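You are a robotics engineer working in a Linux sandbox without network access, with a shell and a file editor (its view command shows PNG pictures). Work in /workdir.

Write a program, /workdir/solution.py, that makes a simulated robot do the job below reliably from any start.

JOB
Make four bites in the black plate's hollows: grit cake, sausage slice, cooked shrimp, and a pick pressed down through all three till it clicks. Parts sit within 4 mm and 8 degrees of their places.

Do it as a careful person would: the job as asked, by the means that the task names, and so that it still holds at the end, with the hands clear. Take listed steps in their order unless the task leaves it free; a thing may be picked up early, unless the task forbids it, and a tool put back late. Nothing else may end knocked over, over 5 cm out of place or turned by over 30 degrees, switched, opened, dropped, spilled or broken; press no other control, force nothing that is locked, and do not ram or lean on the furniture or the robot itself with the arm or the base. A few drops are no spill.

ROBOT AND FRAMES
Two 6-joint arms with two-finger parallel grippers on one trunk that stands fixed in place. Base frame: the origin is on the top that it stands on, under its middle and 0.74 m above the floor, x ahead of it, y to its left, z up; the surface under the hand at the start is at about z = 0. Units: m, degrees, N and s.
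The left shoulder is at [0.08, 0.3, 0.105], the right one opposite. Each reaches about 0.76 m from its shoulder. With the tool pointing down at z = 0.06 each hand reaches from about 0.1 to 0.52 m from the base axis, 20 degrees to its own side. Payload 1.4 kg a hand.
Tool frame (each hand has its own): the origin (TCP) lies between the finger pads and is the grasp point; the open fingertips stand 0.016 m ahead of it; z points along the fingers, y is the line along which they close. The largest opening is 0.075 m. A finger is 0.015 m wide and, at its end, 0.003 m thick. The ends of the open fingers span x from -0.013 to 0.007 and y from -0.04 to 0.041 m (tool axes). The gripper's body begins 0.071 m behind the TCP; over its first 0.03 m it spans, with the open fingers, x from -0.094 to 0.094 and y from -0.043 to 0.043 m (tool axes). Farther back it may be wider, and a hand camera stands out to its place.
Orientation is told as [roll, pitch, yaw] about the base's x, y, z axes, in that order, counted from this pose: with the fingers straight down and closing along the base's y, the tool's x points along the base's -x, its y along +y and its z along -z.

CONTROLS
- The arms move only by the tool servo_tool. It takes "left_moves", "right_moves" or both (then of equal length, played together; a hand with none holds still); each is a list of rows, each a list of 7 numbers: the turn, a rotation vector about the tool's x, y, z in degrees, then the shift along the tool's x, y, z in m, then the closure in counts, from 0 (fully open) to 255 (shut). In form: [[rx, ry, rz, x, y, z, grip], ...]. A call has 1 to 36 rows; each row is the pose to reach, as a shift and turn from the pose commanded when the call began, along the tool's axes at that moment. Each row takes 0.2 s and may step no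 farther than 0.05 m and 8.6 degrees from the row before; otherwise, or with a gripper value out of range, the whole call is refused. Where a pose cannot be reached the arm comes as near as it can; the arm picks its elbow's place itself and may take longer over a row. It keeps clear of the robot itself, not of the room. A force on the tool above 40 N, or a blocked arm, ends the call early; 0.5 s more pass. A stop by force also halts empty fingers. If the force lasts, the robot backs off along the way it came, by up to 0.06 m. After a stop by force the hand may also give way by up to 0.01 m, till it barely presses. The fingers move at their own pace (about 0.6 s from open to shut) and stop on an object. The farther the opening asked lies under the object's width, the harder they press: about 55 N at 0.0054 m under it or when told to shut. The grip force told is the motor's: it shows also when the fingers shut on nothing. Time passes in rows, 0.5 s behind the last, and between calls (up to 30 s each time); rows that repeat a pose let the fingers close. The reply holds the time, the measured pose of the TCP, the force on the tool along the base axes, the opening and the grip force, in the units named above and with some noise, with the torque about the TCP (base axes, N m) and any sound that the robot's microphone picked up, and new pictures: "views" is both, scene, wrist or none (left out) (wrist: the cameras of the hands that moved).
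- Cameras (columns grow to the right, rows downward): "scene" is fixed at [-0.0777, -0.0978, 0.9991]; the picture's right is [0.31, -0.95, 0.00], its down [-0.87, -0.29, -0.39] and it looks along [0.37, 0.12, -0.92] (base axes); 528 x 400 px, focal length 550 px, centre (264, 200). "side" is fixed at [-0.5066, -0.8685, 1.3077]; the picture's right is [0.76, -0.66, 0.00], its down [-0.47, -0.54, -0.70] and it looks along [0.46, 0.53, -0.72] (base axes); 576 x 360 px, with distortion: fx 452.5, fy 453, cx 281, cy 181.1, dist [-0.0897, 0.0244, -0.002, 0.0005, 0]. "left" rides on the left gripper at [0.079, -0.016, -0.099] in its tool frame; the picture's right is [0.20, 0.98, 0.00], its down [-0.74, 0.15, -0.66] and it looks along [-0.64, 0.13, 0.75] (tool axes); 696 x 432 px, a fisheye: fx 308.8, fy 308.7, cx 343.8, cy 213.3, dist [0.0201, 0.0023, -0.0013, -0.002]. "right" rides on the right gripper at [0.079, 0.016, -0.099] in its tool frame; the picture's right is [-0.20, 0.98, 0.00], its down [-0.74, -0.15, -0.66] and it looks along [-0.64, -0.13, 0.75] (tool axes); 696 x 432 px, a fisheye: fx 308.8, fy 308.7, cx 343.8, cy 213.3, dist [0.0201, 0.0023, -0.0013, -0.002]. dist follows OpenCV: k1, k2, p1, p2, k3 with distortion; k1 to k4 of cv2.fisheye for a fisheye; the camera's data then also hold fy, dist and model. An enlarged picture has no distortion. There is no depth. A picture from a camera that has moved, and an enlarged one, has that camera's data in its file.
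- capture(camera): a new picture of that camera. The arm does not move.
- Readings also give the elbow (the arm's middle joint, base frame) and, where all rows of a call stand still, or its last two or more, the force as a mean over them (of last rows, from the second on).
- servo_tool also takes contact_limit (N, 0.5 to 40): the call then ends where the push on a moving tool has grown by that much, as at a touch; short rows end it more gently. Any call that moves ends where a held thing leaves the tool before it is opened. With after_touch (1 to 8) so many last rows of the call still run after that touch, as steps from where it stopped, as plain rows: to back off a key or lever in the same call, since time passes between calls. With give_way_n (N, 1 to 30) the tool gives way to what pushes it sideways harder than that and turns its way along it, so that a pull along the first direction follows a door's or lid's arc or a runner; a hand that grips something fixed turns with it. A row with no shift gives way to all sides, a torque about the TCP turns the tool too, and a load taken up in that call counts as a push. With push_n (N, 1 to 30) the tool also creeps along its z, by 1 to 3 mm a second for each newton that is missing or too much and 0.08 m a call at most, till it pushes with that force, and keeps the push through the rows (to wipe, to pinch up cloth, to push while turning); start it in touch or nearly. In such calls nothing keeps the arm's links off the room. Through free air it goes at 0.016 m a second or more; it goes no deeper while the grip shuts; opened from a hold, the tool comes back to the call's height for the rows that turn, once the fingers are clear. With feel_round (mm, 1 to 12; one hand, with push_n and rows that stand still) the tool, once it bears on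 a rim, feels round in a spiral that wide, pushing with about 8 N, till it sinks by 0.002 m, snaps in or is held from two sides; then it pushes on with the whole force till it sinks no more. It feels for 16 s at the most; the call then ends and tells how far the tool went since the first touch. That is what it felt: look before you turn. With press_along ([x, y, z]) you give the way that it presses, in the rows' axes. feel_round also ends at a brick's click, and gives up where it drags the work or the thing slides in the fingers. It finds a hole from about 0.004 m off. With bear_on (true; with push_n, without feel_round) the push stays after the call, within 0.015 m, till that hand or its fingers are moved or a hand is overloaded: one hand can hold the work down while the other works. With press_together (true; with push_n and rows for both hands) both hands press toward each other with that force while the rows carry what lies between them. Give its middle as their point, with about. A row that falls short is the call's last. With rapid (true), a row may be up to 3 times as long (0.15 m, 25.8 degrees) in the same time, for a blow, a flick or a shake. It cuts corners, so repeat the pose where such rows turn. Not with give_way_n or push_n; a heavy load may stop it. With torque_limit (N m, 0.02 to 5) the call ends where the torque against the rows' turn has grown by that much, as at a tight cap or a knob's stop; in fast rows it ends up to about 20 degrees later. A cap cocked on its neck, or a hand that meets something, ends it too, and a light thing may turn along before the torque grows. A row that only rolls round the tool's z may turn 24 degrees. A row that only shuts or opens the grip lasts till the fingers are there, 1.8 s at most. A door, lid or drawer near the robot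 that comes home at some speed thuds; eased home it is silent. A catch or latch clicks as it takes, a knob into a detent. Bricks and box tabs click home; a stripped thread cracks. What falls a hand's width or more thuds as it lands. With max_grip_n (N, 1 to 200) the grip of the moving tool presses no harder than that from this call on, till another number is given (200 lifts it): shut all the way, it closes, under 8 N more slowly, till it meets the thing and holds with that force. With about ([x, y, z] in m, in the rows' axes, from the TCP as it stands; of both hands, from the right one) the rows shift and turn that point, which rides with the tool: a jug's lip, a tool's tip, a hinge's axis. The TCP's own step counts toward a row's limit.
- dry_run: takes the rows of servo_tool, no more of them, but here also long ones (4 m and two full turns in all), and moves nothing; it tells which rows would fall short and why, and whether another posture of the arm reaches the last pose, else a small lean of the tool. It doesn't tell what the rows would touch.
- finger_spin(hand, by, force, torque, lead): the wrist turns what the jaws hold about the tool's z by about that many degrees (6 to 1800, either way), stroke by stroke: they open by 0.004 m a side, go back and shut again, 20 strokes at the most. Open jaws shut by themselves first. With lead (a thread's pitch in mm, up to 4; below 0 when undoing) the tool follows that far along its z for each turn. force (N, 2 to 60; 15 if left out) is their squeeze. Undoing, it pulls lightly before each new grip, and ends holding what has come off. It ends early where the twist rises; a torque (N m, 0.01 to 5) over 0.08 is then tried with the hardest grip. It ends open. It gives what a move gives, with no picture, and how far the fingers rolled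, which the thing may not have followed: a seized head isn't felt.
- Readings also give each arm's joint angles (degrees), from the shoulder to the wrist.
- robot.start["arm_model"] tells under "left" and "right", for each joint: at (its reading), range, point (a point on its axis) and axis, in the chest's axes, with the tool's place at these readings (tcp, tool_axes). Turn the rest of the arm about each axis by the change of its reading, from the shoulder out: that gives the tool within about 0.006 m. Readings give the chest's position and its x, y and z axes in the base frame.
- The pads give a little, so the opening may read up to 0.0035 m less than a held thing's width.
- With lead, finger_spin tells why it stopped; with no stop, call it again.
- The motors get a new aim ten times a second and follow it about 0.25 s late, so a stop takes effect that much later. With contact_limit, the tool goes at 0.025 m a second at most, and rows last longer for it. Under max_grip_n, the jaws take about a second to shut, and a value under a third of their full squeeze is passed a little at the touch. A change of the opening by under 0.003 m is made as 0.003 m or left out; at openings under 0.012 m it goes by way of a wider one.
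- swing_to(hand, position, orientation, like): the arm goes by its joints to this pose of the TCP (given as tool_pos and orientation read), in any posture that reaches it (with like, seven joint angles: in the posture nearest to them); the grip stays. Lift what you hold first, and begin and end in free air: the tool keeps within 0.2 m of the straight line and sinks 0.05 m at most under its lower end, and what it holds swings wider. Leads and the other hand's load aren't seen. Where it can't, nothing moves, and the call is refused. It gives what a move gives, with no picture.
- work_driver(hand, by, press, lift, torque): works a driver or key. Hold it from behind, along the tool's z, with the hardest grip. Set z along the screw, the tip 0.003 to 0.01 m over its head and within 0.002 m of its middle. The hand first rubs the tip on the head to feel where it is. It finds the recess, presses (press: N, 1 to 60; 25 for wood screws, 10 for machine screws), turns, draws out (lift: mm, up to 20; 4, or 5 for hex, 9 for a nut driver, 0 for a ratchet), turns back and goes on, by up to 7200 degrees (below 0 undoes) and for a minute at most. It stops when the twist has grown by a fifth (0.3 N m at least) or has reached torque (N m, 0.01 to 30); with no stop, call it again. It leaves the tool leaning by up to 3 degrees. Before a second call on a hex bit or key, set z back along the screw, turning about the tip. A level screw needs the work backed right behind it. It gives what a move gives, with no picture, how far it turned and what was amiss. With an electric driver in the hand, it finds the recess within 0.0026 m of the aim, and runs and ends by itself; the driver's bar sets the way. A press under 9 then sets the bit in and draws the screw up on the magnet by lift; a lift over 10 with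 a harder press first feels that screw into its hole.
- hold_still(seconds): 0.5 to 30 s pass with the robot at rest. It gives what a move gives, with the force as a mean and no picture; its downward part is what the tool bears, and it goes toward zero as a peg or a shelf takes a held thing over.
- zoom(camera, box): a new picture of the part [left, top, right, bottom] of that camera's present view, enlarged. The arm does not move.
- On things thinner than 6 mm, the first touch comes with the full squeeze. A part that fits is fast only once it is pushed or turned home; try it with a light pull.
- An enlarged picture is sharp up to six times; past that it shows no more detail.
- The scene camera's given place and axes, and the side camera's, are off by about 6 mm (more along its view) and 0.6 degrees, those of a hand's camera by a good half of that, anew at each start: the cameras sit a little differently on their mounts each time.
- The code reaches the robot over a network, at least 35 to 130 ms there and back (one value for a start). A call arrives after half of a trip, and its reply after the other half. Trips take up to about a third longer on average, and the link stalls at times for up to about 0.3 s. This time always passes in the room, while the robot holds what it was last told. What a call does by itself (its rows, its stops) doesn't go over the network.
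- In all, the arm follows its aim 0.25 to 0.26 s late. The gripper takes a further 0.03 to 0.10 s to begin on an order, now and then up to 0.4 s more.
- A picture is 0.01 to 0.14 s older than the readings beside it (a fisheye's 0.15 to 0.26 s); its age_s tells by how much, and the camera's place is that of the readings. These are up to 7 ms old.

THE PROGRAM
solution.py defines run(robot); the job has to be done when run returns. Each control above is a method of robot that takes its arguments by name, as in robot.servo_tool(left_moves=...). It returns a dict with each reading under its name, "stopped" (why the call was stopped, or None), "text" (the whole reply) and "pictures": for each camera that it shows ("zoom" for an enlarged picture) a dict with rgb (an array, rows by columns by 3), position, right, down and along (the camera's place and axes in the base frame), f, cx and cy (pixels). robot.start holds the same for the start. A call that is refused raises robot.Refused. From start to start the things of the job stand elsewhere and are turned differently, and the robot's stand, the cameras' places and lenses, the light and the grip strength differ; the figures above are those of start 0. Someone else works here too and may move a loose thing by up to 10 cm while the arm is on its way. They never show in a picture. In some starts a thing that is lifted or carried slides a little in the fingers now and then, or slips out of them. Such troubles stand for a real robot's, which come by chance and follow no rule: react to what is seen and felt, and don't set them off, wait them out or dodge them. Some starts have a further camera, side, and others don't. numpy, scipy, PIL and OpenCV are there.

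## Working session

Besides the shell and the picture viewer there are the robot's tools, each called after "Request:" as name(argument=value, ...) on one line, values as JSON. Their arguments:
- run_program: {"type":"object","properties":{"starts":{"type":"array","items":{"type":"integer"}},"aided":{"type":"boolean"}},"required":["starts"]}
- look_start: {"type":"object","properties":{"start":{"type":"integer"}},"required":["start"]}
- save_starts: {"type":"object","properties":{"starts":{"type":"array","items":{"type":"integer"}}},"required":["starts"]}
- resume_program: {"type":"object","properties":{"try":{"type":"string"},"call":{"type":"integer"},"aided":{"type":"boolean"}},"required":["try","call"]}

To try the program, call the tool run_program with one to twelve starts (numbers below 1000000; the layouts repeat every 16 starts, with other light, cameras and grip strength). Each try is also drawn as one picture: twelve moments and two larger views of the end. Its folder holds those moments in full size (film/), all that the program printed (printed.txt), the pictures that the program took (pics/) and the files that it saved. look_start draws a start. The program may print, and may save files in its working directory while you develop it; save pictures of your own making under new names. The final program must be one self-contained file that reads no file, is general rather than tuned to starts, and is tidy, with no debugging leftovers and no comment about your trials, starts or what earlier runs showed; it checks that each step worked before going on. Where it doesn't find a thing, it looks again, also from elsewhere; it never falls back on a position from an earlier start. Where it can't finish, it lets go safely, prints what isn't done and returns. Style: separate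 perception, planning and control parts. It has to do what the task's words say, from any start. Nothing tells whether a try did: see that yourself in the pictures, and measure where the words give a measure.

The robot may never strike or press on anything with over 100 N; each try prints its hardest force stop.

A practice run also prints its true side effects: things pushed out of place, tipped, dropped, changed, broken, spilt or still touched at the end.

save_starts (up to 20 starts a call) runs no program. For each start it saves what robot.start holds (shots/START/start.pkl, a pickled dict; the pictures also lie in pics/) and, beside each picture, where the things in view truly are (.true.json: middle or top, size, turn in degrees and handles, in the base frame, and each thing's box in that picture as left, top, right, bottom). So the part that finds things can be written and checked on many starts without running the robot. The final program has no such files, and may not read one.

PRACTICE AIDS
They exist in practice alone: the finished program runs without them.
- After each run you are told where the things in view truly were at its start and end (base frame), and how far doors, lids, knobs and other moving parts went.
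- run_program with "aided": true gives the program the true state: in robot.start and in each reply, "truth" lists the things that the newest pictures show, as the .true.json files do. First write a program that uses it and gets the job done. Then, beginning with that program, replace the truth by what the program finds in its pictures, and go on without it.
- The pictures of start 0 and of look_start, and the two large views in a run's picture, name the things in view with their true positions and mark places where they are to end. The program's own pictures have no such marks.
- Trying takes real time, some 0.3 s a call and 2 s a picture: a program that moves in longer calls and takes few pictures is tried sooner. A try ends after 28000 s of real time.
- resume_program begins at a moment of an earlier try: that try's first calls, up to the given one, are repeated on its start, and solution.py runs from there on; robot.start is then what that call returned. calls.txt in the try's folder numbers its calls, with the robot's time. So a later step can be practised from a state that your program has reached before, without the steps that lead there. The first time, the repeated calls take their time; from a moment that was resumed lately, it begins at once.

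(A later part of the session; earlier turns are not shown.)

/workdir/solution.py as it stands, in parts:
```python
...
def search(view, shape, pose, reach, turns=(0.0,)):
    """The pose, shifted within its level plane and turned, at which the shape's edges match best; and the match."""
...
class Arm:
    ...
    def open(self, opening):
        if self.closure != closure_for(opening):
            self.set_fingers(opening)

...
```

```bash
cd /workdir && for k in shrimp sausage grit; do echo "== $k"; for f in runs/048_*/trace.txt; do python - "$f" $k <<'E'
import sys,re
f,kind=sys.argv[1:];out=[];cur=None
for l in open(f):
    if ' MOVE ' in l: cur=l.split()[3]==kind;arm='L' if ' left ' in l else 'R';first=True
    if cur and ' shut ' in l:
        m=re.search(r'shut ([\d.]+) ([-\d.]+)',l);out.append(('| '+arm if first else '')+'%.1f/%s'%(float(m[1])*1e3,m[2]));first=False
print(f.split('/')[1][9:],' '.join(out))
E
done; done; for r in 049 050 051 053 054 055; do echo "#### $r"; tail -n 28 runs/${r}_*/solution.py | grep -v '^$' | tail -n 22 | cut -c1-220 ; head -c 2500 runs/${r}_*/printed.txt; done | head -c 18000
```

```text
== shrimp
10 | L39.7/1.6 38.5/3.9 | L39.4/3.0 | L38.9/3.8 | L39.8/1.7 39.4/2.2 39.6/2.5 39.1/2.5 | L38.8/3.6
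11 | L39.3/1.6 38.7/2.8 | R39.0/3.5
12 | L39.4/2.4
13 | R39.4/1.4 38.2/4.6 | L39.0/2.8 | R39.8/1.3 38.6/4.1 | R39.0/2.8
15 | L40.1/1.8 39.4/2.8 | L39.4/2.8 | R40.1/1.7 38.8/3.7 | R39.4/2.6
19 | L39.2/3.5 | R39.6/2.7 | R39.8/2.1 39.6/2.7 | R39.8/1.8 39.4/2.7
2 | L39.8/1.9 39.4/2.2 | L39.1/3.1 | L39.4/1.8 37.7/5.5 | L39.1/1.1 38.1/4.2 | L38.9/3.3 | L39.6/2.1 39.3/3.2
20 | R39.8/1.9 39.1/2.8 | R39.4/2.4 34.0/3.5 | R39.4/2.1 | R38.8/2.3
27 | R39.4/3.0
36 | R39.4/2.6 | R35.4/4.8 | R39.7/1.9 36.2/6.0 | R38.9/3.2
4 | R39.4/2.9 | R38.8/3.3 | R40.1/1.4 38.8/3.6 | R38.8/2.4
5 | L39.8/0.9 37.1/5.3 | L38.6/3.3 | L39.4/2.6 | R38.6/3.3
== sausage
10 | L39.5/4.5 | L40.4/2.9 | R39.4/4.8 | L39.8/2.2
11 | L39.6/5.6 | R40.0/2.5 | L40.3/3.6
12 | L40.0/2.5 | L40.0/2.8 | R40.0/5.2 | R39.9/4.6
13 | L40.6/1.4 40.2/3.1 | R39.4/2.9 | R40.6/1.4 39.4/4.6 | L40.6/2.9
15 | L39.1/2.0 38.1/4.8 | L39.8/4.6 | L39.8/4.2 | L39.4/4.7 | R39.4/1.7 38.8/2.5 | L39.1/1.7 39.4/1.5 38.8/2.5
19 | L0.0/0.0 0.0/0.1 0.0/0.2 0.0/0.1 0.0/0.1 0.0/0.0 | L40.7/2.4 41.1/1.6 41.4/1.2 40.7/2.2 41.1/1.1 40.7/2.3 | R39.2/1.9 38.5/2.6 | L40.5/1.4 39.4/4.4 | L39.6/1.2 38.3/3.6 | R39.2/2.6 | R38.1/5.2
2 | L37.7/5.2 | L39.6/4.9 | L40.6/1.4 39.4/4.1 | L39.9/2.4 39.4/3.0
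20 | R40.5/4.4 | R38.8/6.9 | R40.1/5.7 | R40.1/1.0 39.4/3.1 | R40.5/1.2 39.4/5.1
27 | L39.8/1.8 39.4/2.3 | R40.2/3.0 | L39.4/5.6
36 | L40.2/3.2 | R40.2/3.2 | R40.0/4.9 | R37.8/5.1
4 | R39.8/4.1 | R40.1/4.5 | R39.8/4.0 | R40.1/0.9 39.1/1.4 38.8/3.3 | R39.1/3.1
5 | L39.4/4.8 | L39.8/5.6 | L40.2/2.4 | L40.6/1.4 39.4/4.6 | R40.2/3.4 | L40.2/4.6
== grit
10 | R46.6/2.9 | L46.7/3.1 | L46.6/3.3 | L45.4/3.2 | L46.9/2.3 46.7/2.4
11 | R43.6/6.2 | L46.5/2.5 | L47.2/2.1 46.1/3.5 | L44.6/4.2
12 | L46.6/2.9 | L48.4/2.6 | L44.5/3.4 | L44.9/4.4 | L46.5/2.2 45.6/4.1
13 | L44.1/4.2 | L46.8/2.6 | L45.2/3.8 | R44.1/4.3
15 | L44.5/4.9 | L42.8/5.7 | L46.6/3.2 | L45.9/3.8
19 | L44.2/3.7 | L46.9/2.6 | L45.3/3.0 | L44.7/3.7
2 | L45.1/5.3 | L46.9/3.6 | L44.9/4.1 | L44.2/4.8
20 | L46.9/1.8 46.6/2.5 45.2/3.4 | L44.2/4.9 | R46.6/3.1 | L45.2/3.8
27 | R46.4/2.5 | L46.8/2.8 45.6/3.4 | L46.4/2.7 | L45.2/3.0
36 | R46.7/3.1 | L48.1/5.1 | L48.1/1.4 46.7/3.4 | L46.7/3.5 | L45.6/3.9
4 | L43.5/3.9 | L45.2/3.8 | L45.2/3.2 | R44.2/4.3
5 | L47.6/1.7 46.0/2.9 | L46.8/2.3 45.6/2.5 | L47.2/2.8 | L46.4/2.9
#### 049
import numpy as np
def run(robot):
    s=robot.start;arm=min(('left','right'),key=lambda a:s[a+'_tool_pos'][2])
    o=s[arm+'_opening'];print('start',arm,o,s[arm+'_grasp_force'])
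    C=lambda o:int(round((0.075-o)/0.075*255))
    def go(cs,**k):
        r=robot.servo_tool(**{arm+'_moves':[[0,0,0,0,0,0,c] for c in cs]},**k)
        go.o=r[arm+'_opening'];go.f=r[arm+'_grasp_force']
        return '%.1f/%.1f%s'%(go.o*1e3,go.f,'!' if r['stopped'] else '')
    W=0.0495 if o>0.06 else 0.0405
    print(go([C(W+0.012)]*2,max_grip_n=200))
    for top in (0.010,0.004):
      for d in (-1,0,0.3,0.6,0.9,1.2,1.5,1.8,1.2,0.6,0):
        c=C(W-d*1e-3)
        print(top,d,'asked %.1f'%(75-c*75/255),go([C(W+top)]),go([c]),go([c]),go([c]),go([c]))
    go([C(W+0.015)]*2)
start right 0.0557 0.0
52.6/0.2
0.01 -1 asked 41.5 49.8/0.0 41.7/0.2 41.7/0.0 41.7/0.0 41.7/0.2
0.01 0 asked 40.6 50.7/0.0 40.9/0.3 40.9/0.5 40.9/1.0 40.9/0.3
0.01 0.3 asked 40.3 50.7/0.0 38.6/5.0 38.6/5.2 38.6/4.9 38.6/4.7
0.01 0.6 asked 40.0 50.7/0.1 39.8/2.0 39.8/1.7 39.8/2.1 39.8/2.0
0.01 0.9 asked 39.7 50.7/0.2 38.4/5.8 38.4/5.4 38.4/5.8 38.4/5.8
0.01 1.2 asked 39.4 50.4/0.1 39.5/2.0 39.8/2.2 39.8/2.7 39.8/2.1
0.01 1.5 asked 39.1 50.7/0.0 38.4/5.9! 38.4/6.0 38.4/5.3 38.4/5.3
0.01 1.8 asked 38.8 50.4/0.1 38.9/3.4! 38.9/3.9 38.9/3.9 38.9/4.1
0.01 1.2 asked 39.4 51.0/0.2 39.5/2.0! 39.5/2.7 39.5/2.6 39.5/2.4
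0.01 0.6 asked 40.0 50.4/0.1 38.6/4.8 38.6/5.4 38.6/4.8 38.6/5.1
0.01 0 asked 40.6 50.7/0.1 40.6/0.8 40.6/0.9 40.6/0.8 40.6/0.1
0.004 -1 asked 41.5 44.5/0.0 41.7/0.1 41.7/0.0 41.7/0.1 41.7/0.0
0.004 0 asked 40.6 44.5/0.1 40.6/0.6 40.6/0.9 40.6/0.9 40.6/0.3
0.004 0.3 asked 40.3 44.8/0.0 38.6/4.6 38.6/4.4 38.6/4.7 38.6/4.8
0.004 0.6 asked 40.0 44.5/0.1 39.8/1.8 39.8/1.8 39.8/1.6 39.8/2.0
0.004 0.9 asked 39.7 44.0/0.0 38.6/4.9 38.6/5.4 38.6/5.2 38.6/5.3
0.004 1.2 asked 39.4 44.5/0.1 38.4/5.6! 38.4/5.6 38.4/5.9 38.4/6.1
0.004 1.5 asked 39.1 44.5/0.1 38.1/6.8! 38.1/6.5 38.1/6.7 38.1/6.2
0.004 1.8 asked 38.8 44.2/0.0 38.1/6.3! 38.1/6.8 38.1/6.6 38.1/7.0
0.004 1.2 asked 39.4 44.2/0.1 39.5/2.5! 39.5/2.4 39.5/2.9 39.5/1.8
0.004 0.6 asked 40.0 44.5/0.1 39.8/2.7 39.8/1.6 39.8/1.4 39.8/1.5
0.004 0 asked 40.6 44.8/0.1 40.9/0.0 40.9/1.1 40.9/0.1 40.9/0.2
#### 050
import numpy as np
def run(robot):
    s=robot.start;arm=min(('left','right'),key=lambda a:s[a+'_tool_pos'][2])
    o=s[arm+'_opening'];print('start',arm,o,s[arm+'_grasp_force'])
    C=lambda o:int(round((0.075-o)/0.075*255))
    seen=set()
    def go(cs,z=None,**k):
        r=robot.servo_tool(**{arm+'_moves':[[0,0,0,0,0,0 if z is None else z*(i+1)/len(cs),c] for i,c in enumerate(cs)]},**k)
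        go.o=r[arm+'_opening'];go.f=r[arm+'_grasp_force']
        if r['stopped'] and r['stopped'] not in seen: seen.add(r['stopped']);print(r['stopped'])
        return '%.1f/%.1f%s'%(go.o*1e3,go.f,'!' if r['stopped'] else '')
    W=0.0495 if o>0.06 else 0.0405
    print(go([C(W+0.012)]*2,max_grip_n=200))
    for n in (10,11,21,31,41):
      for d in (0.6,0.9,1.2,1.5,1.2,1.2,1.2):
        c=C(W-d*1e-3)
        print(n,d,'asked %.1f'%(75-c*75/255),go([c-n]),go([c]),go([c]),go([c]))
    go([C(W+0.015)]*2)
start right 0.0557 0.0
52.6/0.2
stopped in row 1 (right hand): the held thing left the tool; the commanded pose is now the measured one
10 0.6 asked 40.0 42.6/0.0 40.0/1.9! 40.0/1.6 40.0/1.6
10 0.9 asked 39.7 43.1/0.0 38.6/5.3 38.6/4.9 38.6/5.7
10 1.2 asked 39.4 42.6/0.1 38.4/5.9! 38.4/6.1 38.4/6.0
10 1.5 asked 39.1 42.3/0.1 38.1/6.7! 38.1/6.5 38.1/7.2
10 1.2 asked 39.4 42.3/0.1 39.5/2.3 39.5/2.7 39.5/2.0
10 1.2 asked 39.4 42.6/0.0 38.4/6.2! 38.4/6.1 38.4/6.7
10 1.2 asked 39.4 42.3/0.1 39.8/1.9 39.8/3.0 39.8/1.8
11 0.6 asked 40.0 43.7/0.0 40.0/1.5! 40.0/1.4 40.0/1.8
11 0.9 asked 39.7 43.1/0.0 38.6/5.5 38.6/5.5 38.6/5.5
11 1.2 asked 39.4 42.6/0.0 38.4/5.9! 38.4/5.7 38.4/6.1
11 1.5 asked 39.1 42.3/0.0 38.4/5.5! 38.4/5.8 38.4/6.0
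11 1.2 asked 39.4 42.3/0.1 38.1/6.1! 38.1/6.5 38.1/6.6
11 1.2 asked 39.4 42.3/0.2 39.5/1.7 39.5/2.6 39.5/2.2
11 1.2 asked 39.4 42.6/0.0 38.4/6.1! 38.4/5.4 38.4/6.5
21 0.6 asked 40.0 46.5/0.0 38.6/5.3 38.6/5.4 38.6/5.5
21 0.9 asked 39.7 45.6/0.0 39.8/1.7 39.8/2.0 39.8/1.9
21 1.2 asked 39.4 45.9/0.1 39.5/2.8! 39.5/3.1 39.5/3.0
21 1.5 asked 39.1 45.4/0.0 38.1/6.8! 38.1/6.2 38.1/6.9
21 1.2 asked 39.4 45.1/0.1 39.5/2.1 39.5/2.2 39.5/2.4
21 1.2 asked 39.4 45.6/0.0 38.4/6.2! 38.4/6.2 38.4/6.3
21 1.2 asked 39.4 45.4/0.0 39.8/2.0 39.8/2.5 39.8/2.6
31 0.6 asked 40.0 48.7/0.1 40.0/1.5! 40.0/1.2 40.0/1.6
31 0.9 asked 39.7 49.0/0.1 38.6/6.1 38.6/5.7 38.6/5.9
31 1.2 asked 39.4 48.4/0.0 38.4/6.4! 38.4/6.1 38.4/6.2
31 1.5 asked 39.1 48.2/0.1 38.4/5.2! 38.4/6.5 38.4/6.0
31 1.2 asked 39.4 48.4/0.1 38.4/6.2! 38.6/5.8 38.6/5.8
31 1.2 asked 39.4 48.4/0.1 38.4/4.9! 38.4/6.0 38.4/5.5
31 1.2 asked 39.4 48.4/0.0 38.4/5.9! 38.4/6.1 38.4/6.4
41 0.6 asked 40.0 52.4/0.0 38.6/5.2 38.6/5.3 38.6/5.2
41 0.9 asked 39.7 51.5/0.0 39.8/2.2 39.8/0.9 39.8/2.0
41 1.2 asked 39.4 51.8/0.1 39.5/2.9! 39.5/2.9 39.5/2.9
41 1.5 asked 39.1 51.5/0.1 38.4/6.5! 38.4/6.2 38.4/5.8
41 1.2 asked 39.4 51.2/0.2 39.8/2.2 39.8/2.5 39.8/2.5
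41 1.2 asked 39.4 51.8/0.2 38.4/5.8! 38.4/6.0 38.4/5.6
41 1.2 asked 39.4 51.5/0.1 38.1/6.3! 38.4/6.6 38.4/6.6
#### 051
import numpy as np
def run(robot):
    s=robot.start;arm=min(('left','right'),key=lambda a:s[a+'_tool_pos'][2])
    o=s[arm+'_opening'];print('start',arm,o,s[arm+'_grasp_force'])
    C=lambda o:int(round((0.075-o)/0.075*255))
    seen=set()
    def go(cs,z=None,**k):
        r=robot.servo_tool(**{arm+'_moves':[[0,0,0,0,0,0 if z is None else z*(i+1)/len(cs),c] for i,c in enumerate(cs)]},**k)
        go.o=r[arm+'_opening'];go.f=r[arm+'_grasp_force']
        if r['stopped'] and r['stopped'] not in seen: seen.add(r['stopped']);print(r['stopped'])
        return '%.1f/%.1f%s'%(go.o*1e3,go.f,'!' if r['stopped'] else '')
    W=0.0495 if o>0.06 else 0.0405
    print(go([C(W)]*2,max_grip_n=200))
    for lim,n in ((5,31),(5,20),(7.5,31),(3,31),(1,31),(12,31)):
      for d in (0.6,0.9,1.2,1.5,1.2,1.5,1.8):
        c=C(W-d*1e-3)
        print(lim,n,d,'asked %.1f'%(75-c*75/255),go([c-n]),go([c]*2,max_grip_n=lim),go([c]),go([c]))
    go([C(W+0.015)]*2)
start right 0.0557 0.0
40.9/0.6
5 31 0.6 asked 40.0 48.7/0.0 40.3/1.5 40.3/1.2 40.3/1.7
5 31 0.9 asked 39.7 49.3/0.1 39.5/2.0 39.5/2.3 39.5/1.7
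stopped in row 2 (right hand): the held thing left the tool; the commanded pose is now the measured one
5 31 1.2 asked 39.4 48.7/0.1 38.1/6.7! 38.1/7.1 38.1/6.8
5 31 1.5 asked 39.1 48.2/0.1 38.9/4.1! 38.9/4.0 38.9/4.7
5 31 1.2 asked 39.4 49.0/0.1 39.5/2.8! 39.5/3.2 39.5/2.5
5 31 1.5 asked 39.1 48.4/0.0 38.9/3.7! 39.2/3.6 39.2/4.2
stopped in row 1 (right hand): the held thing left the tool; the commanded pose is now the measured one
5 31 1.8 asked 38.8 48.2/0.1 38.1/14.6 37.5/11.6! 37.5/10.3
5 20 0.6 asked 40.0 46.5/0.0 38.6/4.7 38.6/4.8 38.6/5.2
5 20 0.9 asked 39.7 45.4/0.0 39.8/1.9! 39.8/1.9 39.8/1.9
5 20 1.2 asked 39.4 44.8/0.0 38.6/4.7 38.6/4.4 38.6/4.8
5 20 1.5 asked 39.1 44.8/0.0 39.2/2.6! 39.2/2.8 39.2/3.0
5 20 1.2 asked 39.4 45.4/0.1 38.9/3.3 38.9/3.7 38.9/3.8
5 20 1.5 asked 39.1 44.8/0.2 38.6/4.0 38.6/4.7 38.6/4.3
5 20 1.8 asked 38.8 44.8/0.0 38.6/5.0! 38.6/4.2 38.6/5.4
7.5 31 0.6 asked 40.0 49.6/0.0 39.8/1.8 39.8/1.8 39.8/2.0
7.5 31 0.9 asked 39.7 49.0/0.0 38.4/5.5 38.4/5.8 38.4/5.7
7.5 31 1.2 asked 39.4 48.2/0.1 39.8/1.9 39.8/2.2 39.8/2.1
7.5 31 1.5 asked 39.1 48.7/0.0 39.2/3.3! 39.2/2.7 39.2/3.4
7.5 31 1.2 asked 39.4 48.2/0.1 38.9/3.7 38.9/3.9 38.9/4.1
7.5 31 1.5 asked 39.1 47.9/0.0 39.2/3.1! 39.2/2.9 39.2/3.0
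7.5 31 1.8 asked 38.8 48.2/0.0 38.9/3.6! 38.9/4.1 38.9/4.1
3 31 0.6 asked 40.0 49.0/0.1 39.5/2.5 39.5/2.3 39.5/2.7
3 31 0.9 asked 39.7 48.4/0.1 38.9/4.0 38.9/3.7 38.9/3.9
3 31 1.2 asked 39.4 49.0/0.0 39.5/2.8! 39.5/2.4 39.5/2.5
3 31 1.5 asked 39.1 48.4/0.1 38.9/3.0! 38.9/4.2 38.9/3.7
3 31 1.2 asked 39.4 49.0/0.1 39.5/3.1! 39.5/2.6 39.5/2.6
3 31 1.5 asked 39.1 48.4/0.1 39.8/1.0 39.2/3.2! 39.2/2.7
3 31 1.8 asked 38.8 48.2/0.0 38.9/3.7! 38.9/3.9 38.9/4.2
1 31 0.6 asked 40.0 49.0/0.0 39.2/2.6 39.2/3.0 39.2/3.2
1 31 0.9 asked 39.7 49.3/0.0 39.5/2.3! 39.8/1.7 39.8/1.5
1 31 1.2 asked 39.4 48.7/0.0 39.8/1.5 39.8/1.7 39.8/1.4
1 31 1.5 asked 39.1 47.9/0.0 39.2/2.3 39.5/2.3 39.5/2.5
1 31 1.2 asked 39.4 48.4/0.0 39.8/2.0 39.8/1.6 39.8/2.1
1 31 1.5 asked 39.1 48.7/0.1 39.2/2.7! 39.2/3.3 39.2/2.5
1 31 1.8 asked 38.8 48.2/0.2 39.5/2.6 39.5/2.1 39.5/1.9
12 31 0.6 asked 40.0 49.6/0.0 38.6/4.6 38.6/4.5 38.6/4.7
12 31 0.9 asked 39.7 48.7/0.1 39.8/1.2 39.8/1.3 39.8/1.7
12 31 1.2 asked 39.4 49.0/0.0 38.4/5.3 38.4/5.5 38.4/6.0
12 31 1.5 asked 39.1 48.4/0.0 38.9/2.9! 38.9/2.9 38.9/3.7
12 31 1.2 asked 39.4 49.0/0.1 38.4/5#### 053
import numpy as np
def run(robot):
    s=robot.start;arm=min(('left','right'),key=lambda a:s[a+'_tool_pos'][2])
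    o=s[arm+'_opening'];print('start',arm,o,s[arm+'_grasp_force'])
    C=lambda o:int(round((0.075-o)/0.075*255))
    def go(cs,z=None,**k):
        t=go.t
        r=robot.servo_tool(**{arm+'_moves':[[0,0,0,0,0,0 if z is None else z[i],c] for i,c in enumerate(cs)]},**k)
        go.o=r[arm+'_opening'];go.f=r[arm+'_grasp_force'];go.t=r['clock']
        return '%.1f/%.1f%s'%(go.o*1e3,go.f,'!' if r['stopped'] else '')
    go.t=0
    W=0.0405
    rng=np.random.default_rng(0)
    for lim in (1,2,3):
      out=[]
      for i in range(14):
        a=W+0.0078+0.0003*(i%7-3)
        go([C(a-0.006)]*2) if go.t and go.o>a-0.004 else 0
        o=go([C(a)]*3)[:4];t=go.t
        out.append(o+'>'+go([255]*6,max_grip_n=lim)+' %.1fs '%(go.t-t)+go([255]*6,[-0.004,-0.008,-0.012,-0.008,-0.004,0]))
      print(lim,' | '.join(out))
    go([C(W+0.015)]*2)
start right 0.0575 0.0
1 45.2>38.8/3.4 2.2s 38.8/3.5 | 47.9>39.4/2.8 2.3s 39.4/2.7 | 48.3>38.8/3.7 2.5s 38.8/3.6 | 47.9>39.1/2.8 2.4s 39.1/2.3 | 48.3>39.4/1.9 2.3s 39.4/2.1 | 48.6>39.1/2.5 2.4s 39.1/3.3 | 49.0>39.4/2.0 2.4s 39.4/2.5 | 47.3>40.5/0.7 2.1s 40.5/0.9 | 47.6>35.0/12.4 2.7s 34.3/4.7 | 48.3>35.7/1.7 2.5s 35.7/1.7 | 48.6>34.3/4.1 2.5s 34.3/5.1 | 48.3>35.7/1.3 2.6s 35.7/1.7 | 48.6>35.7/1.4 2.5s 35.7/1.4 | 48.6>34.3/4.3 2.5s 34.3/4.5
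2 47.3>35.7/1.7 2.6s 35.7/1.8 | 47.6>35.0/2.4 2.5s 35.0/2.9 | 47.9>31.3/6.0 2.9s 31.3/6.1 | 48.3>32.6/2.3 2.8s 32.6/3.1 | 49.0>33.0/1.2 2.7s 33.0/1.7 | 49.0>30.3/6.9 3.3s 30.3/7.0 | 49.3>30.9/3.9 3.0s 30.9/4.3 | 46.9>29.2/6.5 3.3s 29.2/6.5 | 47.3>29.9/4.2 2.7s 29.9/4.4 | 47.9>29.9/4.7 3.0s 29.9/4.1 | 47.9>29.6/5.3 3.0s 29.6/5.3 | 48.6>30.3/3.8 2.9s 30.3/3.8 | 49.3>30.6/2.2 3.0s 30.6/1.9 | 49.6>30.9/1.6 2.9s 30.9/1.5
3 46.9>29.6/4.8 2.8s 29.6/5.0 | 47.6>29.6/5.2 3.0s 29.6/5.7 | 47.6>30.3/2.8 2.9s 30.3/3.2 | 47.9>29.9/4.5 3.0s 29.9/4.2 | 49.0>30.3/2.6 2.9s 30.3/3.1 | 49.3>30.6/1.9 2.9s 30.6/2.4 | 49.6>28.2/6.1 3.5s 28.2/6.3 | 47.3>29.6/1.7 2.9s 29.6/2.5 | 47.6>29.2/3.0 2.9s 29.2/2.9 | 48.3>27.9/6.0 3.0s 27.9/5.9 | 47.9>29.2/2.2 2.9s 29.2/1.8 | 48.3>28.2/4.2 2.9s 28.2/4.9 | 49.3>28.2/5.4 3.2s 28.2/5.3 | 49.3>28.2/5.3 3.1s 28.2/5.2
#### 054
import numpy as np
def run(robot):
    s=robot.start;arm=min(('left','right'),key=lambda a:s[a+'_tool_pos'][2])
    C=lambda o:int(round((0.075-o)/0.075*255))
    def go(cs,z=None,**k):
        r=robot.servo_tool(**{arm+'_moves':[[0,0,0,0,0,0 if z is None else z[i],c] for i,c in enumerate(cs)]},**k)
        go.o=r[arm+'_opening'];go.f=r[arm+'_grasp_force'];go.t=r['clock']
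        return '%.1f/%.1f%s'%(go.o*1e3,go.f,'!' if r['stopped'] else '')
    W=0.0405
    go([C(W+0.017)]*2,max_grip_n=1)
    for d in (0.3,0.9,1.5,2.1):
      out=[]
      for i in range(18):
        a=W+0.0065+0.0003*(i%9)*1.2
        o=go([C(a)]*3)[:4];c=C(W-d*1e-3)
        out.append(o+'>'+go([c]*3)+' '+go([c]*4))
      print(d,' | '.join(out))
    go([C(W+0.015)]*2)
0.3 47.3>38.8/3.5 38.8/4.2 | 46.9>40.1/1.2 40.1/1.2 | 47.9>38.8/3.3 38.8/4.0 | 47.9>37.7/6.5! 40.8/0.0 | 48.6>38.8/0.0 38.8/0.0 | 48.6>38.8/0.0 38.8/0.1 | 48.6>38.8/0.1 38.8/0.0 | 49.6>39.8/0.2 39.8/0.0 | 49.6>39.8/0.0 39.8/0.0 | 46.6>39.8/0.0 39.8/0.0 | 47.6>40.8/0.0 40.8/0.0 | 47.6>38.8/0.0 38.8/0.1 | 47.6>40.8/0.0 40.8/0.1 | 48.6>38.8/0.0 38.8/0.0 | 48.6>38.8/0.1 38.8/0.1 | 48.6>38.8/0.1 38.8/0.1 | 49.6>39.8/0.1 39.8/0.0 | 49.6>39.8/0.1 39.8/0.1
0.9 46.6>39.8/0.2 39.8/0.0 | 47.6>38.8/0.0 38.8/0.1 | 47.6>37.7/0.0 37.7/0.1 | 47.6>37.7/0.0 37.7/0.0 | 48.6>39.4/0.1 39.4/0.0 | 48.6>39.4/0.1 39.4/0.1 | 49.6>39.4/0.1 39.4/0.0 | 49.6>37.7/0.0 37.7/0.1 | 50.3>37.4/0.1 37.4/0.0 | 47.6>37.4/0.0 37.4/0.1 | 47.6>37.4/0.0 37.4/0.0 | 47.6>37.4/0.1 37.4/0.0 | 47.6>36.7/0.1 40.1/0.1 | 47.9>38.1/0.1 38.1/0.0 | 49.0>39.1/0.1 39.1/0.0 | 49.0>39.1/0.0 39.1/0.0 | 49.0>39.1/0.0 39.1/0.1 | 50.0>40.1/0.1 40.1/0.1
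1.5 47.3>37.1/0.0 37.1/0.1 | 46.9>37.7/0.0 37.7/0.0 | 47.9>38.8/0.0 38.8/0.0 | 47.9>37.7/0.1 37.7/0.2 | 49.0>38.8/0.0 38.8/0.1 | 49.0>37.1/0.0 40.1/0.0 | 49.0>37.1/0.0 40.1/0.1 | 49.3>37.1/0.0 37.1/0.1 | 50.0>37.1/0.0 37.1/0.1 | 46.9>37.1/0.1 37.1/0.1 | 46.9>37.1/0.0 39.8/0.5 | 47.9>38.8/0.0 38.8/0.0 | 47.9>38.8/0.0 38.8/0.2 | 49.0>38.8/0.0 38.8/0.1 | 49.0>38.8/0.0 38.8/0.0 | 49.0>38.8/0.1 38.8/0.1 | 50.0>37.1/0.1 39.1/0.0 | 50.0>37.1/0.0 39.8/3.3
2.1 47.3>37.1/0.1 37.1/0.1 | 47.3>37.1/0.0 37.1/0.2 | 47.3>37.1/0.1 37.1/0.0 | 48.3>39.1/0.1 39.1/0.2 | 48.3>39.1/0.0 39.1/0.1 | 49.3>39.1/0.0 39.1/0.1 | 49.3>39.1/0.0 39.1/0.1 | 49.3>37.1/0.0 37.1/0.0 | 50.3>37.1/0.1 37.1/0.0 | 47.3>37.1/0.0 37.1/0.1 | 47.3>38.1/0.1 38.1/0.1 | 47.3>38.1/0.1 38.1/0.0 | 47.9>39.1/0.0 39.1/0.1 | 47.9>39.1/0.1 39.1/0.1 | 49.0>37.1/0.1 37.1/0.1 | 49.0>39.1/0.0 39.1/0.1 | 49.0>39.1/0.0 39.1/0.0 | 50.0>38.1/0.1 38.1/0.1
#### 055
def run(robot):
    s=robot.start;arm=min(('left','right'),key=lambda a:s[a+'_tool_pos'][2])
    C=lambda o:int(round((0.075-o)/0.075*255))
    def go(cs,z=None,**k):
        r=robot.servo_tool(**{arm+'_moves':[[0,0,0,0,0,0 if z is None else z[i],c] for i,c in enumerate(cs)]},**k)
        go.o=r[arm+'_opening'];go.f=r[arm+'_grasp_force'];go.t=r['clock'];go.s='!' if r['stopped'] else ''
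        return '%.1f/%.1f%s'%(go.o*1e3,go.f,go.s)
    W=0.0405
    for lim in (1,200):
      for d in (1.2,1.8,2.4,3.0):
        out=[]
        for i in range(10):
            go([C(0.058)]*2,max_grip_n=200);a=0.048+0.0003*i;go([C(a)]*2);o=go.o
            go([C(o-d*1e-3)]*2,max_grip_n=lim);out.append('%+.1f:%.1f'%((o-a)*1e3,(o-go.o)*1e3))
        print('air',lim,d,' '.join(out))
    for d in (1.8,2.4,3.0):
        out=[]
        for i in range(14):
            go([C(0.055)]*2,max_grip_n=200);go([C(W+0.0014+0.0003*(i%3))]*2);o=go.o;c=C(o-d*1e-3)
            out.append('%.1f>'%(o*1e3)+go([c]*2,max_grip_n=1)+' '+go([c]*8,[-0.003,-0.006,-0.009,-0.012,-0.009,-0.006,-0.003,0])[4:])
        print('on',d,' | '.join(out))
    go([C(W+0.015)]*2)
air 1 1.2 +0.3:1.0 +0.0:1.0 -0.3:1.0 +0.4:1.0 +0.1:1.0 -0.2:1.0 -0.5:1.0 +0.2:3.0 -0.1:1.0 -0.4:1.0
air 1 1.8 +0.3:3.1 +0.0:4.1 -0.3:4.1 +0.4:4.1 +0.1:4.1 -0.2:3.1 -0.5:4.1 -0.1:3.8 -0.4:4.1 +0.3:3.1
air 1 2.4 -0.1:3.0 -0.4:4.0 +0.4:4.1 +0.1:4.1 -0.2:4.1 -0.5:4.1 +0.2:4.1 -0.1:3.1 -0.4:4.1 +0.3:3.1
air 1 3.0 -0.1:4.0 -0.4:4.0 +0.4:4.1 +0.1:4.1 -0.2:3.1 +0.5:4.1 +0.2:3.1 -0.1:4.1 -0.4:4.1 +0.3:4.1
air 200 1.2 -0.1:0.0 -0.4:0.0 +0.4:0.0 +0.1:0.0 -0.2:0.0 +0.5:0.0 -0.2:0.0 -0.5:0.0 -0.4:0.0 +0.3:0.0
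air 200 1.8 -0.1:0.0 -0.4:0.0 +0.4:0.0 +0.1:0.0 -0.2:0.0 +0.1:2.7 -0.2:2.7 -0.5:2.7 +0.3:2.8 +0.0:2.8
air 200 2.4 -0.4:3.1 +0.3:3.0 -0.0:3.0 -0.3:3.0 -0.6:3.0 +0.1:3.0 -0.2:3.0 -0.5:3.0 +0.3:3.1 +0.0:3.1
air 200 3.0 -0.4:3.1 +0.3:3.0 -0.0:3.0 -0.3:3.0 +0.4:3.0 +0.1:3.0 -0.2:3.0 -0.5:3.0 +0.3:3.1 +0.0:3.1
on 1.8 41.5>38.4/4.6 /4.5 | 42.2>39.4/1.6 /2.5 | 42.5>39.1/3.3 /3.1 | 42.2>38.8/3.8 /3.5 | 41.8>39.1/3.2 /2.5 | 42.2>38.8/2.8 /4.0 | 41.8>38.4/3.9 /3.9 | 42.5>39.8/1.9 /1.5 | 42.5>39.8/2.0 /0.8 | 41.8>39.8/0.1 /0.0 | 41.5>38.8/0.1 /0.1 | 42.5>38.4/0.0 /0.1 | 41.5>37.7/0.2 /0.0 | 42.5>39.4/0.1 /0.0
on 2.4 41.5>37.4/0.0 /0.1 | 42.5>39.4/0.1 /0.1 | 42.2>39.4/0.1 /0.0 | 41.1>37.4/0.1 /0.1 | 42.2>38.4/0.1 /0.1 | 42.2>39.4/0.1 /0.1 | 41.1>37.4/0.0 /0.0 | 42.2>38.4/0.0 /0.1 | 42.2>39.1/0.0 /0.1 | 42.2>39.1/0.0 /0.0 | 42.2>38.4/0.0 /0.1 | 42.2>38.4/0.1 /0.0 | 42.2>38.1/0.0 /0.0 | 42.2>38.1/0.1 /0.0
on 3.0 42.2>38.1/0.0 /0.1 | 42.2>38.1/0.9 /0.1 | 43.2>40.1/0.0 /0.0 | 42.2>38.1/0.0 /0.2 | 42.2>38.1/0.0 /0.0 | 43.2>39.1/0.2 /0.0 | 42.2>39.1/0.2 /0.0 | 42.2>38.1/0.1 /0.0 | 43.2>39.1/0.1 /0.2 | 42.2>38.1/0.0 /0.1 | 42.2>38.1/0.0 /0.0 | 43.2>39.1/0.2 /0.0 | 42.2>38.1/0.0 /0.2 | 42.2>38.1/0.0 /0.0
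```

```bash
cd /workdir && cat > solution.py <<'E'
import numpy as np
def run(robot):
    arm='left'
    C=lambda o:int(round((0.075-o)/0.075*255))
    def go(cs,**k):
        r=robot.servo_tool(**{arm+'_moves':[[0,0,0,0,0,0,c] for c in cs]},**k)
        go.o=r[arm+'_opening'];go.f=r[arm+'_grasp_force'];go.t=r['clock']
    print({k:str(v)[:40] for k,v in robot.dry_run(left_moves=[[0,0,0,0,0,0,0]]).items()})
    for pat in ((1,),(1,2),(1,200),(5,),(10,),(20,30),(1,30)):
      for d in (0.3,0.6,0.9,1.2):
        go([C(0.075)],max_grip_n=200);go([C(0.060)],max_grip_n=200);out=[]
        for i in range(14):
            o=go.o;go([C(o-d*1e-3)],max_grip_n=pat[i%len(pat)]);out.append('%.1f'%((o-go.o)*1e3))
        print(pat,d,' '.join(out))
E
```

```text
(no output)
```

Request:
resume_program(try="048_start20", call=378)

```text
start 20: the program ran to its end; ended at 993 s after 449 calls; force stops 0; side effects: bite tray is still touched; picture: runs/057_start20/film.png
truly, at the start (base frame, m): long stoneware plate middle [0.293, -0.161, 0.006], turned -91.0 degrees; grit cake middle [0.462, 0.164, 0.01], turned 90.0 degrees; sausage slice middle [0.093, 0.03, 0.005], turned 29.0 degrees; cooked shrimp middle [0.463, -0.081, 0.011], turned -85.0 degrees; grit cake middle [0.079, -0.107, 0.01], turned -98.0 degrees; sausage slice middle [0.336, 0.057, 0.005], turned 68.0 degrees; cooked shrimp middle [0.458, -0.159, 0.011], turned 5.0 degrees; grit cake middle [0.607, 0.098, 0.01], turned 66.0 degrees; sausage slice middle [0.256, -0.571, 0.005], turned 0.0 degrees; cooked shrimp middle [0.451, -0.235, 0.011], turned 120.0 degrees; grit cake middle [0.34, 0.175, 0.01], turned -27.0 degrees; sausage slice middle [0.615, -0.477, 0.005], turned 44.0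 degrees; cooked shrimp middle [0.444, -0.313, 0.011], turned -165.0 degrees; bamboo pick middle [0.319, -0.491, 0.044], turned -101.0 degrees; bamboo pick middle [0.364, -0.5, 0.044], turned -101.0 degrees; bamboo pick middle [0.409, -0.509, 0.044], turned -101.0 degrees
truly, at the end (base frame, m): long stoneware plate middle [0.294, -0.161, 0.006], turned -91.0 degrees; grit cake middle [0.296, -0.045, 0.017], turned 58.0 degrees; sausage slice middle [0.292, -0.2, 0.032], turned 89.0 degrees; cooked shrimp middle [0.464, -0.081, 0.011], turned -85.0 degrees; grit cake middle [0.292, -0.279, 0.017], turned -110.0 degrees; sausage slice middle [0.296, -0.045, 0.032], turned 61.0 degrees; cooked shrimp middle [0.459, -0.159, 0.011], turned 5.0 degrees; grit cake middle [0.294, -0.202, 0.017], turned 52.0 degrees; sausage slice middle [0.292, -0.28, 0.032], turned 68.0 degrees; cooked shrimp middle [0.452, -0.235, 0.011], turned 120.0 degrees; grit cake middle [0.296, -0.123, 0.017], turned -68.0 degrees; sausage slice middle [0.296, -0.123, 0.032], turned 45.0 degrees; cooked shrimp middle [0.295, -0.046, 0.044], turned 27.0 degrees; bamboo pick middle [0.319, -0.491, 0.044], turned -101.0 degrees; bamboo pick middle [0.364, -0.5, 0.044], turned -101.0 degrees; bamboo pick middle [0.296, -0.045, 0.05], turned -27.0 degrees
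{'stopped': 'None', 'text': 'every row is in reach', 'every row is in reach': '', 'pictures': '{}'}
(1,) 0.3 0.0 0.0 0.0 0.0 0.0 0.0 0.0 0.0 0.0 0.0 0.0 0.0 0.0 0.0
(1,) 0.6 2.7 0.0 0.0 0.0 0.0 0.0 0.0 0.0 0.0 0.0 0.0 0.0 0.0 0.0
(1,) 0.9 0.6 1.1 3.4 3.0 -0.3 3.0 0.0 0.0 0.0 0.0 0.0 0.0 0.0 0.0
(1,) 1.2 1.0 3.0 2.8 1.0 1.0 3.1 3.0 0.0 3.1 3.0 3.1 3.1 0.6 1.1
(1, 2) 0.3 0.0 0.0 0.0 0.0 0.0 0.0 0.0 0.0 0.0 0.0 0.0 0.0 0.0 0.0
(1, 2) 0.6 3.1 0.0 2.7 0.0 0.0 0.0 0.0 0.0 0.0 0.0 0.0 0.0 0.0 0.0
(1, 2) 0.9 1.0 1.0 1.1 2.7 0.0 0.0 3.0 3.1 0.0 0.0 3.1 3.0 1.0 3.1
(1, 2) 1.2 1.0 1.0 1.1 3.0 2.7 1.1 3.0 3.1 3.0 3.1 3.1 0.6 3.1 3.1
(1, 200) 0.3 0.0 0.0 0.0 0.0 0.0 0.0 0.0 0.0 0.0 0.0 0.0 0.0 0.0 0.0
(1, 200) 0.6 1.0 0.0 0.0 0.0 0.0 0.0 0.0 0.0 0.0 0.0 0.0 0.0 0.0 0.0
(1, 200) 0.9 3.1 0.0 2.7 1.0 3.1 0.0 1.0 0.0 3.0 0.0 2.8 0.0 3.0 0.0
(1, 200) 1.2 3.0 0.0 3.1 0.0 3.0 0.0 1.1 0.0 3.0 1.0 2.8 0.0 1.0 0.0
(5,) 0.3 0.0 0.0 0.0 0.0 0.0 0.0 0.0 0.0 0.0 0.0 0.0 0.0 0.0 0.0
(5,) 0.6 0.0 0.0 0.0 0.0 0.0 0.0 0.0 0.0 0.0 0.0 0.0 0.0 0.0 0.0
(5,) 0.9 0.0 0.0 0.0 0.0 0.0 0.0 0.0 0.0 0.0 0.0 0.0 0.0 0.0 0.0
(5,) 1.2 0.0 0.0 0.0 0.0 0.0 0.0 0.0 0.0 0.0 0.0 0.0 0.0 0.0 0.0
(10,) 0.3 0.0 0.0 0.0 0.0 0.0 0.0 0.0 0.0 0.0 0.0 0.0 0.0 0.0 0.0
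(10,) 0.6 0.0 0.0 0.0 0.0 0.0 0.0 0.0 0.0 0.0 0.0 0.0 0.0 0.0 0.0
(10,) 0.9 0.0 0.0 0.0 0.0 0.0 0.0 0.0 0.0 0.0 0.0 0.0 0.0 0.0 0.0
(10,) 1.2 0.0 0.0 0.0 0.0 0.0 0.0 0.0 0.0 0.0 0.0 0.0 0.0 0.0 0.0
(20, 30) 0.3 0.0 0.0 0.0 0.0 0.0 0.0 0.0 0.0 0.0 0.0 0.0 0.0 0.0 0.0
(20, 30) 0.6 0.0 0.0 0.0 0.0 0.0 0.0 0.0 0.0 0.0 0.0 0.0 0.0 0.0 0.0
(20, 30) 0.9 0.0 0.0 0.0 0.0 0.0 0.0 0.0 0.0 0.0 0.0 0.0 0.0 0.0 0.0
(20, 30) 1.2 0.0 0.0 0.0 0.0 0.0 0.0 0.0 0.0 0.0 0.0 0.0 0.0 0.0 0.0
(1, 30) 0.3 0.0 0.0 0.0 0.0 0.0 0.0 0.0 0.0 0.0 0.0 0.0 0.0 0.0 0.0
(1, 30) 0.6 0.0 0.0 0.0 0.0 0.0 0.0 0.0 0.0 0.0 0.0 0.0 0.0 0.0 0.0
(1, 30) 0.9 3.0 1.4 3.0 0.0 3.1 0.0 3.1 0.0 2.7 1.0 3.1 0.0 3.0 1.0
(1, 30) 1.2 2.7 0.0 1.0 0.0 3.1 0.0 3.0 0.0 3.1 0.0 3.0 0.0 2.8 0.0
```

```bash
cd /workdir && cat > solution.py <<'E'
import numpy as np,pickle
def run(robot):
    arm='right'
    C=lambda o:int(np.clip(round((0.075-o)/0.075*255),0,255))
    def go(cs,**k):
        r=robot.servo_tool(**{arm+'_moves':[[0,0,0,0,0,0,c] for c in cs]},**k)
        go.dt=r['clock']-getattr(go,'t',0);go.o=r[arm+'_opening'];go.f=r[arm+'_grasp_force'];go.t=r['clock'];go.s=bool(r['stopped'])
    for i in range(5):
        go([255]*4,max_grip_n=14);a='%.1f/%.1f'%(go.o*1e3,go.f);go([C(0.045)],max_grip_n=200);go([255]*4,max_grip_n=1);print(a,'%.1f/%.1f'%(go.o*1e3,go.f))
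    Ws=[go.o+go.f/2300]
    modes={'shut1+2':(2,None,1),'shut1+5':(5,None,1),'shut1+8':(8,None,1),'d2.4 l1':(2,-2.4,1),'d2.4 l1.5':(2,-2.4,1.5),'d2.4 l5':(2,-2.4,5),'d2.4 l200':(2,-2.4,200),
           'W-2 l1+5':(5,2,1),'W-1.2 l3+8':(8,1.2,3),'W-.6 l200':(10,0.6,200),'shut2+1.5':(1.5,None,2)}
    R={m:[] for m in modes};rng=np.random.default_rng(0)
    for i in range(36):
        for m,(s,a,lim) in modes.items():
            W=np.median(Ws[-40:]);S=W+s*1e-3+rng.uniform(-0.0003,0.0003)
            if s<5: go([C(S+0.006)],max_grip_n=200)
            go([C(S)],max_grip_n=200);o=go.o
            c=255 if a is None else C(o+a*1e-3) if a<0 else C(W-a*1e-3)
            go([c]*3,max_grip_n=lim);R[m].append((o-W,go.o-W,go.f,go.s,go.dt))
            if 1.2<go.f<5: Ws.append(go.o+go.f/2300)
    print('W',np.median(Ws),np.std(Ws))
    for m in modes: print(m,'stops',sum(r[3] for r in R[m]),' '.join('%.1f'%f for f in sorted(r[2] for r in R[m])))
    pickle.dump(R,open('R.pkl','wb'))
    go([C(0.05)],max_grip_n=200)
E
```

```text
(no output)
```

Request:
resume_program(try="048_start20", call=378)

```text
start 20: the program ran to its end; ended at 1774 s after 1024 calls; force stops 0; side effects: bite shrimp2 broken; picture: runs/058_start20/film.png
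truly, at the start (base frame, m): long stoneware plate middle [0.293, -0.161, 0.006], turned -91.0 degrees; grit cake middle [0.462, 0.164, 0.01], turned 90.0 degrees; sausage slice middle [0.093, 0.03, 0.005], turned 29.0 degrees; cooked shrimp middle [0.463, -0.081, 0.011], turned -85.0 degrees; grit cake middle [0.079, -0.107, 0.01], turned -98.0 degrees; sausage slice middle [0.336, 0.057, 0.005], turned 68.0 degrees; cooked shrimp middle [0.458, -0.159, 0.011], turned 5.0 degrees; grit cake middle [0.607, 0.098, 0.01], turned 66.0 degrees; sausage slice middle [0.256, -0.571, 0.005], turned 0.0 degrees; cooked shrimp middle [0.451, -0.235, 0.011], turned 120.0 degrees; grit cake middle [0.34, 0.175, 0.01], turned -27.0 degrees; sausage slice middle [0.615, -0.477, 0.005], turned 44.0 degrees; cooked shrimp middle [0.444, -0.313, 0.011], turned -165.0 degrees; bamboo pick middle [0.319, -0.491, 0.044], turned -101.0 degrees; bamboo pick middle [0.364, -0.5, 0.044], turned -101.0 degrees; bamboo pick middle [0.409, -0.509, 0.044], turned -101.0 degrees
truly, at the end (base frame, m): long stoneware plate middle [0.294, -0.161, 0.006], turned -91.0 degrees; grit cake middle [0.296, -0.045, 0.017], turned 58.0 degrees; sausage slice middle [0.292, -0.2, 0.032], turned 89.0 degrees; cooked shrimp middle [0.464, -0.081, 0.011], turned -84.0 degrees; grit cake middle [0.292, -0.279, 0.017], turned -110.0 degrees; sausage slice middle [0.296, -0.045, 0.032], turned 61.0 degrees; cooked shrimp middle [0.459, -0.159, 0.011], turned 5.0 degrees; grit cake middle [0.294, -0.202, 0.017], turned 52.0 degrees; sausage slice middle [0.292, -0.28, 0.032], turned 68.0 degrees; cooked shrimp middle [0.453, -0.236, 0.011], turned 120.0 degrees; grit cake middle [0.296, -0.123, 0.017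], turned -68.0 degrees; sausage slice middle [0.296, -0.123, 0.032], turned 45.0 degrees; cooked shrimp middle [0.295, -0.046, 0.044], turned 27.0 degrees; bamboo pick middle [0.319, -0.491, 0.044], turned -101.0 degrees; bamboo pick middle [0.364, -0.5, 0.044], turned -101.0 degrees; bamboo pick middle [0.296, -0.045, 0.05], turned -27.0 degrees
35.0/8.9 33.7/3.2
32.6/10.8 35.0/1.7
32.0/10.4 35.4/0.2
32.0/10.3 32.0/5.2
30.9/11.3 32.3/3.4
W 0.025673913043478262 0.0030140862062545053
shut1+2 stops 0 0.3 1.2 1.2 1.3 1.5 1.5 2.0 2.1 2.1 2.1 2.3 2.5 2.5 2.6 2.7 2.7 2.9 2.9 3.1 3.1 3.1 3.3 3.4 3.4 3.5 3.5 3.6 3.7 3.9 4.1 4.4 4.5 4.7 4.8 5.0 5.5
shut1+5 stops 0 0.1 1.1 1.2 1.2 1.2 1.3 1.8 1.9 1.9 1.9 2.0 2.1 2.2 2.4 2.5 2.6 3.1 3.2 3.2 3.2 3.2 3.3 3.6 3.8 3.8 4.0 4.0 4.1 4.3 4.5 4.7 4.7 5.0 5.7 6.1 6.6
shut1+8 stops 0 0.8 0.8 1.3 1.3 1.4 1.4 1.8 1.8 1.8 1.9 1.9 2.0 2.0 2.4 2.5 2.5 2.6 2.7 2.8 2.8 2.9 3.2 3.2 3.2 3.3 3.5 3.9 4.6 4.6 4.7 4.8 4.8 5.3 5.7 5.9 5.9
d2.4 l1 stops 0 0.0 0.0 0.0 0.0 0.0 0.0 0.0 0.0 0.1 0.1 0.1 0.1 0.1 0.1 0.1 0.1 0.1 0.2 0.4 1.1 1.2 1.3 1.4 1.4 1.4 1.5 1.9 2.0 2.0 2.1 2.6 2.8 2.9 3.3 3.9 4.3
d2.4 l1.5 stops 0 0.0 0.0 0.0 0.0 0.0 0.0 0.0 0.0 0.0 0.1 0.1 0.1 0.1 0.1 0.1 0.1 0.1 0.2 0.2 0.5 0.5 0.7 1.2 1.3 1.5 1.6 1.7 2.1 2.6 3.0 3.1 3.3 3.5 3.7 3.7 4.7
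d2.4 l5 stops 0 0.0 0.0 0.0 0.0 0.0 0.0 0.0 0.0 0.0 0.1 0.1 0.1 0.1 0.1 0.1 0.1 0.1 0.1 0.2 0.2 0.2 1.3 1.4 1.8 2.0 2.2 2.3 2.3 2.4 2.5 2.7 2.8 3.1 3.9 4.0 5.0
d2.4 l200 stops 0 0.0 0.0 0.0 0.0 0.0 0.1 0.1 0.1 0.1 0.1 0.1 0.1 0.1 0.1 0.1 0.1 0.1 0.1 0.1 0.1 0.2 0.2 0.3 0.4 0.8 1.0 1.0 1.3 1.4 1.6 1.7 1.8 1.8 2.0 2.2 2.2
W-2 l1+5 stops 1 0.0 0.0 0.0 0.0 0.0 0.0 0.0 0.0 0.1 0.1 0.1 0.1 0.1 0.1 0.2 0.6 0.8 0.8 1.2 1.3 1.5 1.6 1.8 2.0 2.4 2.4 2.6 2.7 2.8 2.9 3.0 3.1 3.2 4.2 4.4 4.6
W-1.2 l3+8 stops 4 0.0 0.0 0.0 0.0 0.0 0.0 0.0 0.0 0.0 0.0 0.1 0.1 0.1 0.1 0.1 0.1 0.1 0.1 0.1 0.2 1.0 1.4 1.8 2.0 2.0 2.2 2.4 2.6 3.1 3.3 3.4 4.0 4.0 5.4 6.4 7.5
W-.6 l200 stops 0 0.0 0.0 0.0 0.0 0.0 0.0 0.0 0.0 0.0 0.0 0.0 0.0 0.1 0.1 0.1 0.1 0.1 0.1 0.1 0.2 0.2 0.2 0.3 0.5 0.5 0.5 0.6 0.7 0.7 0.7 0.8 1.2 1.3 1.8 4.7 5.5
shut2+1.5 stops 0 1.2 1.7 1.7 1.7 2.1 2.3 2.4 2.5 2.6 2.6 2.7 2.9 2.9 2.9 3.0 3.1 3.4 3.5 3.6 3.6 3.8 4.0 4.2 4.2 4.3 4.4 4.6 4.8 5.1 5.1 5.4 5.4 5.5 5.6 5.8 5.8
```

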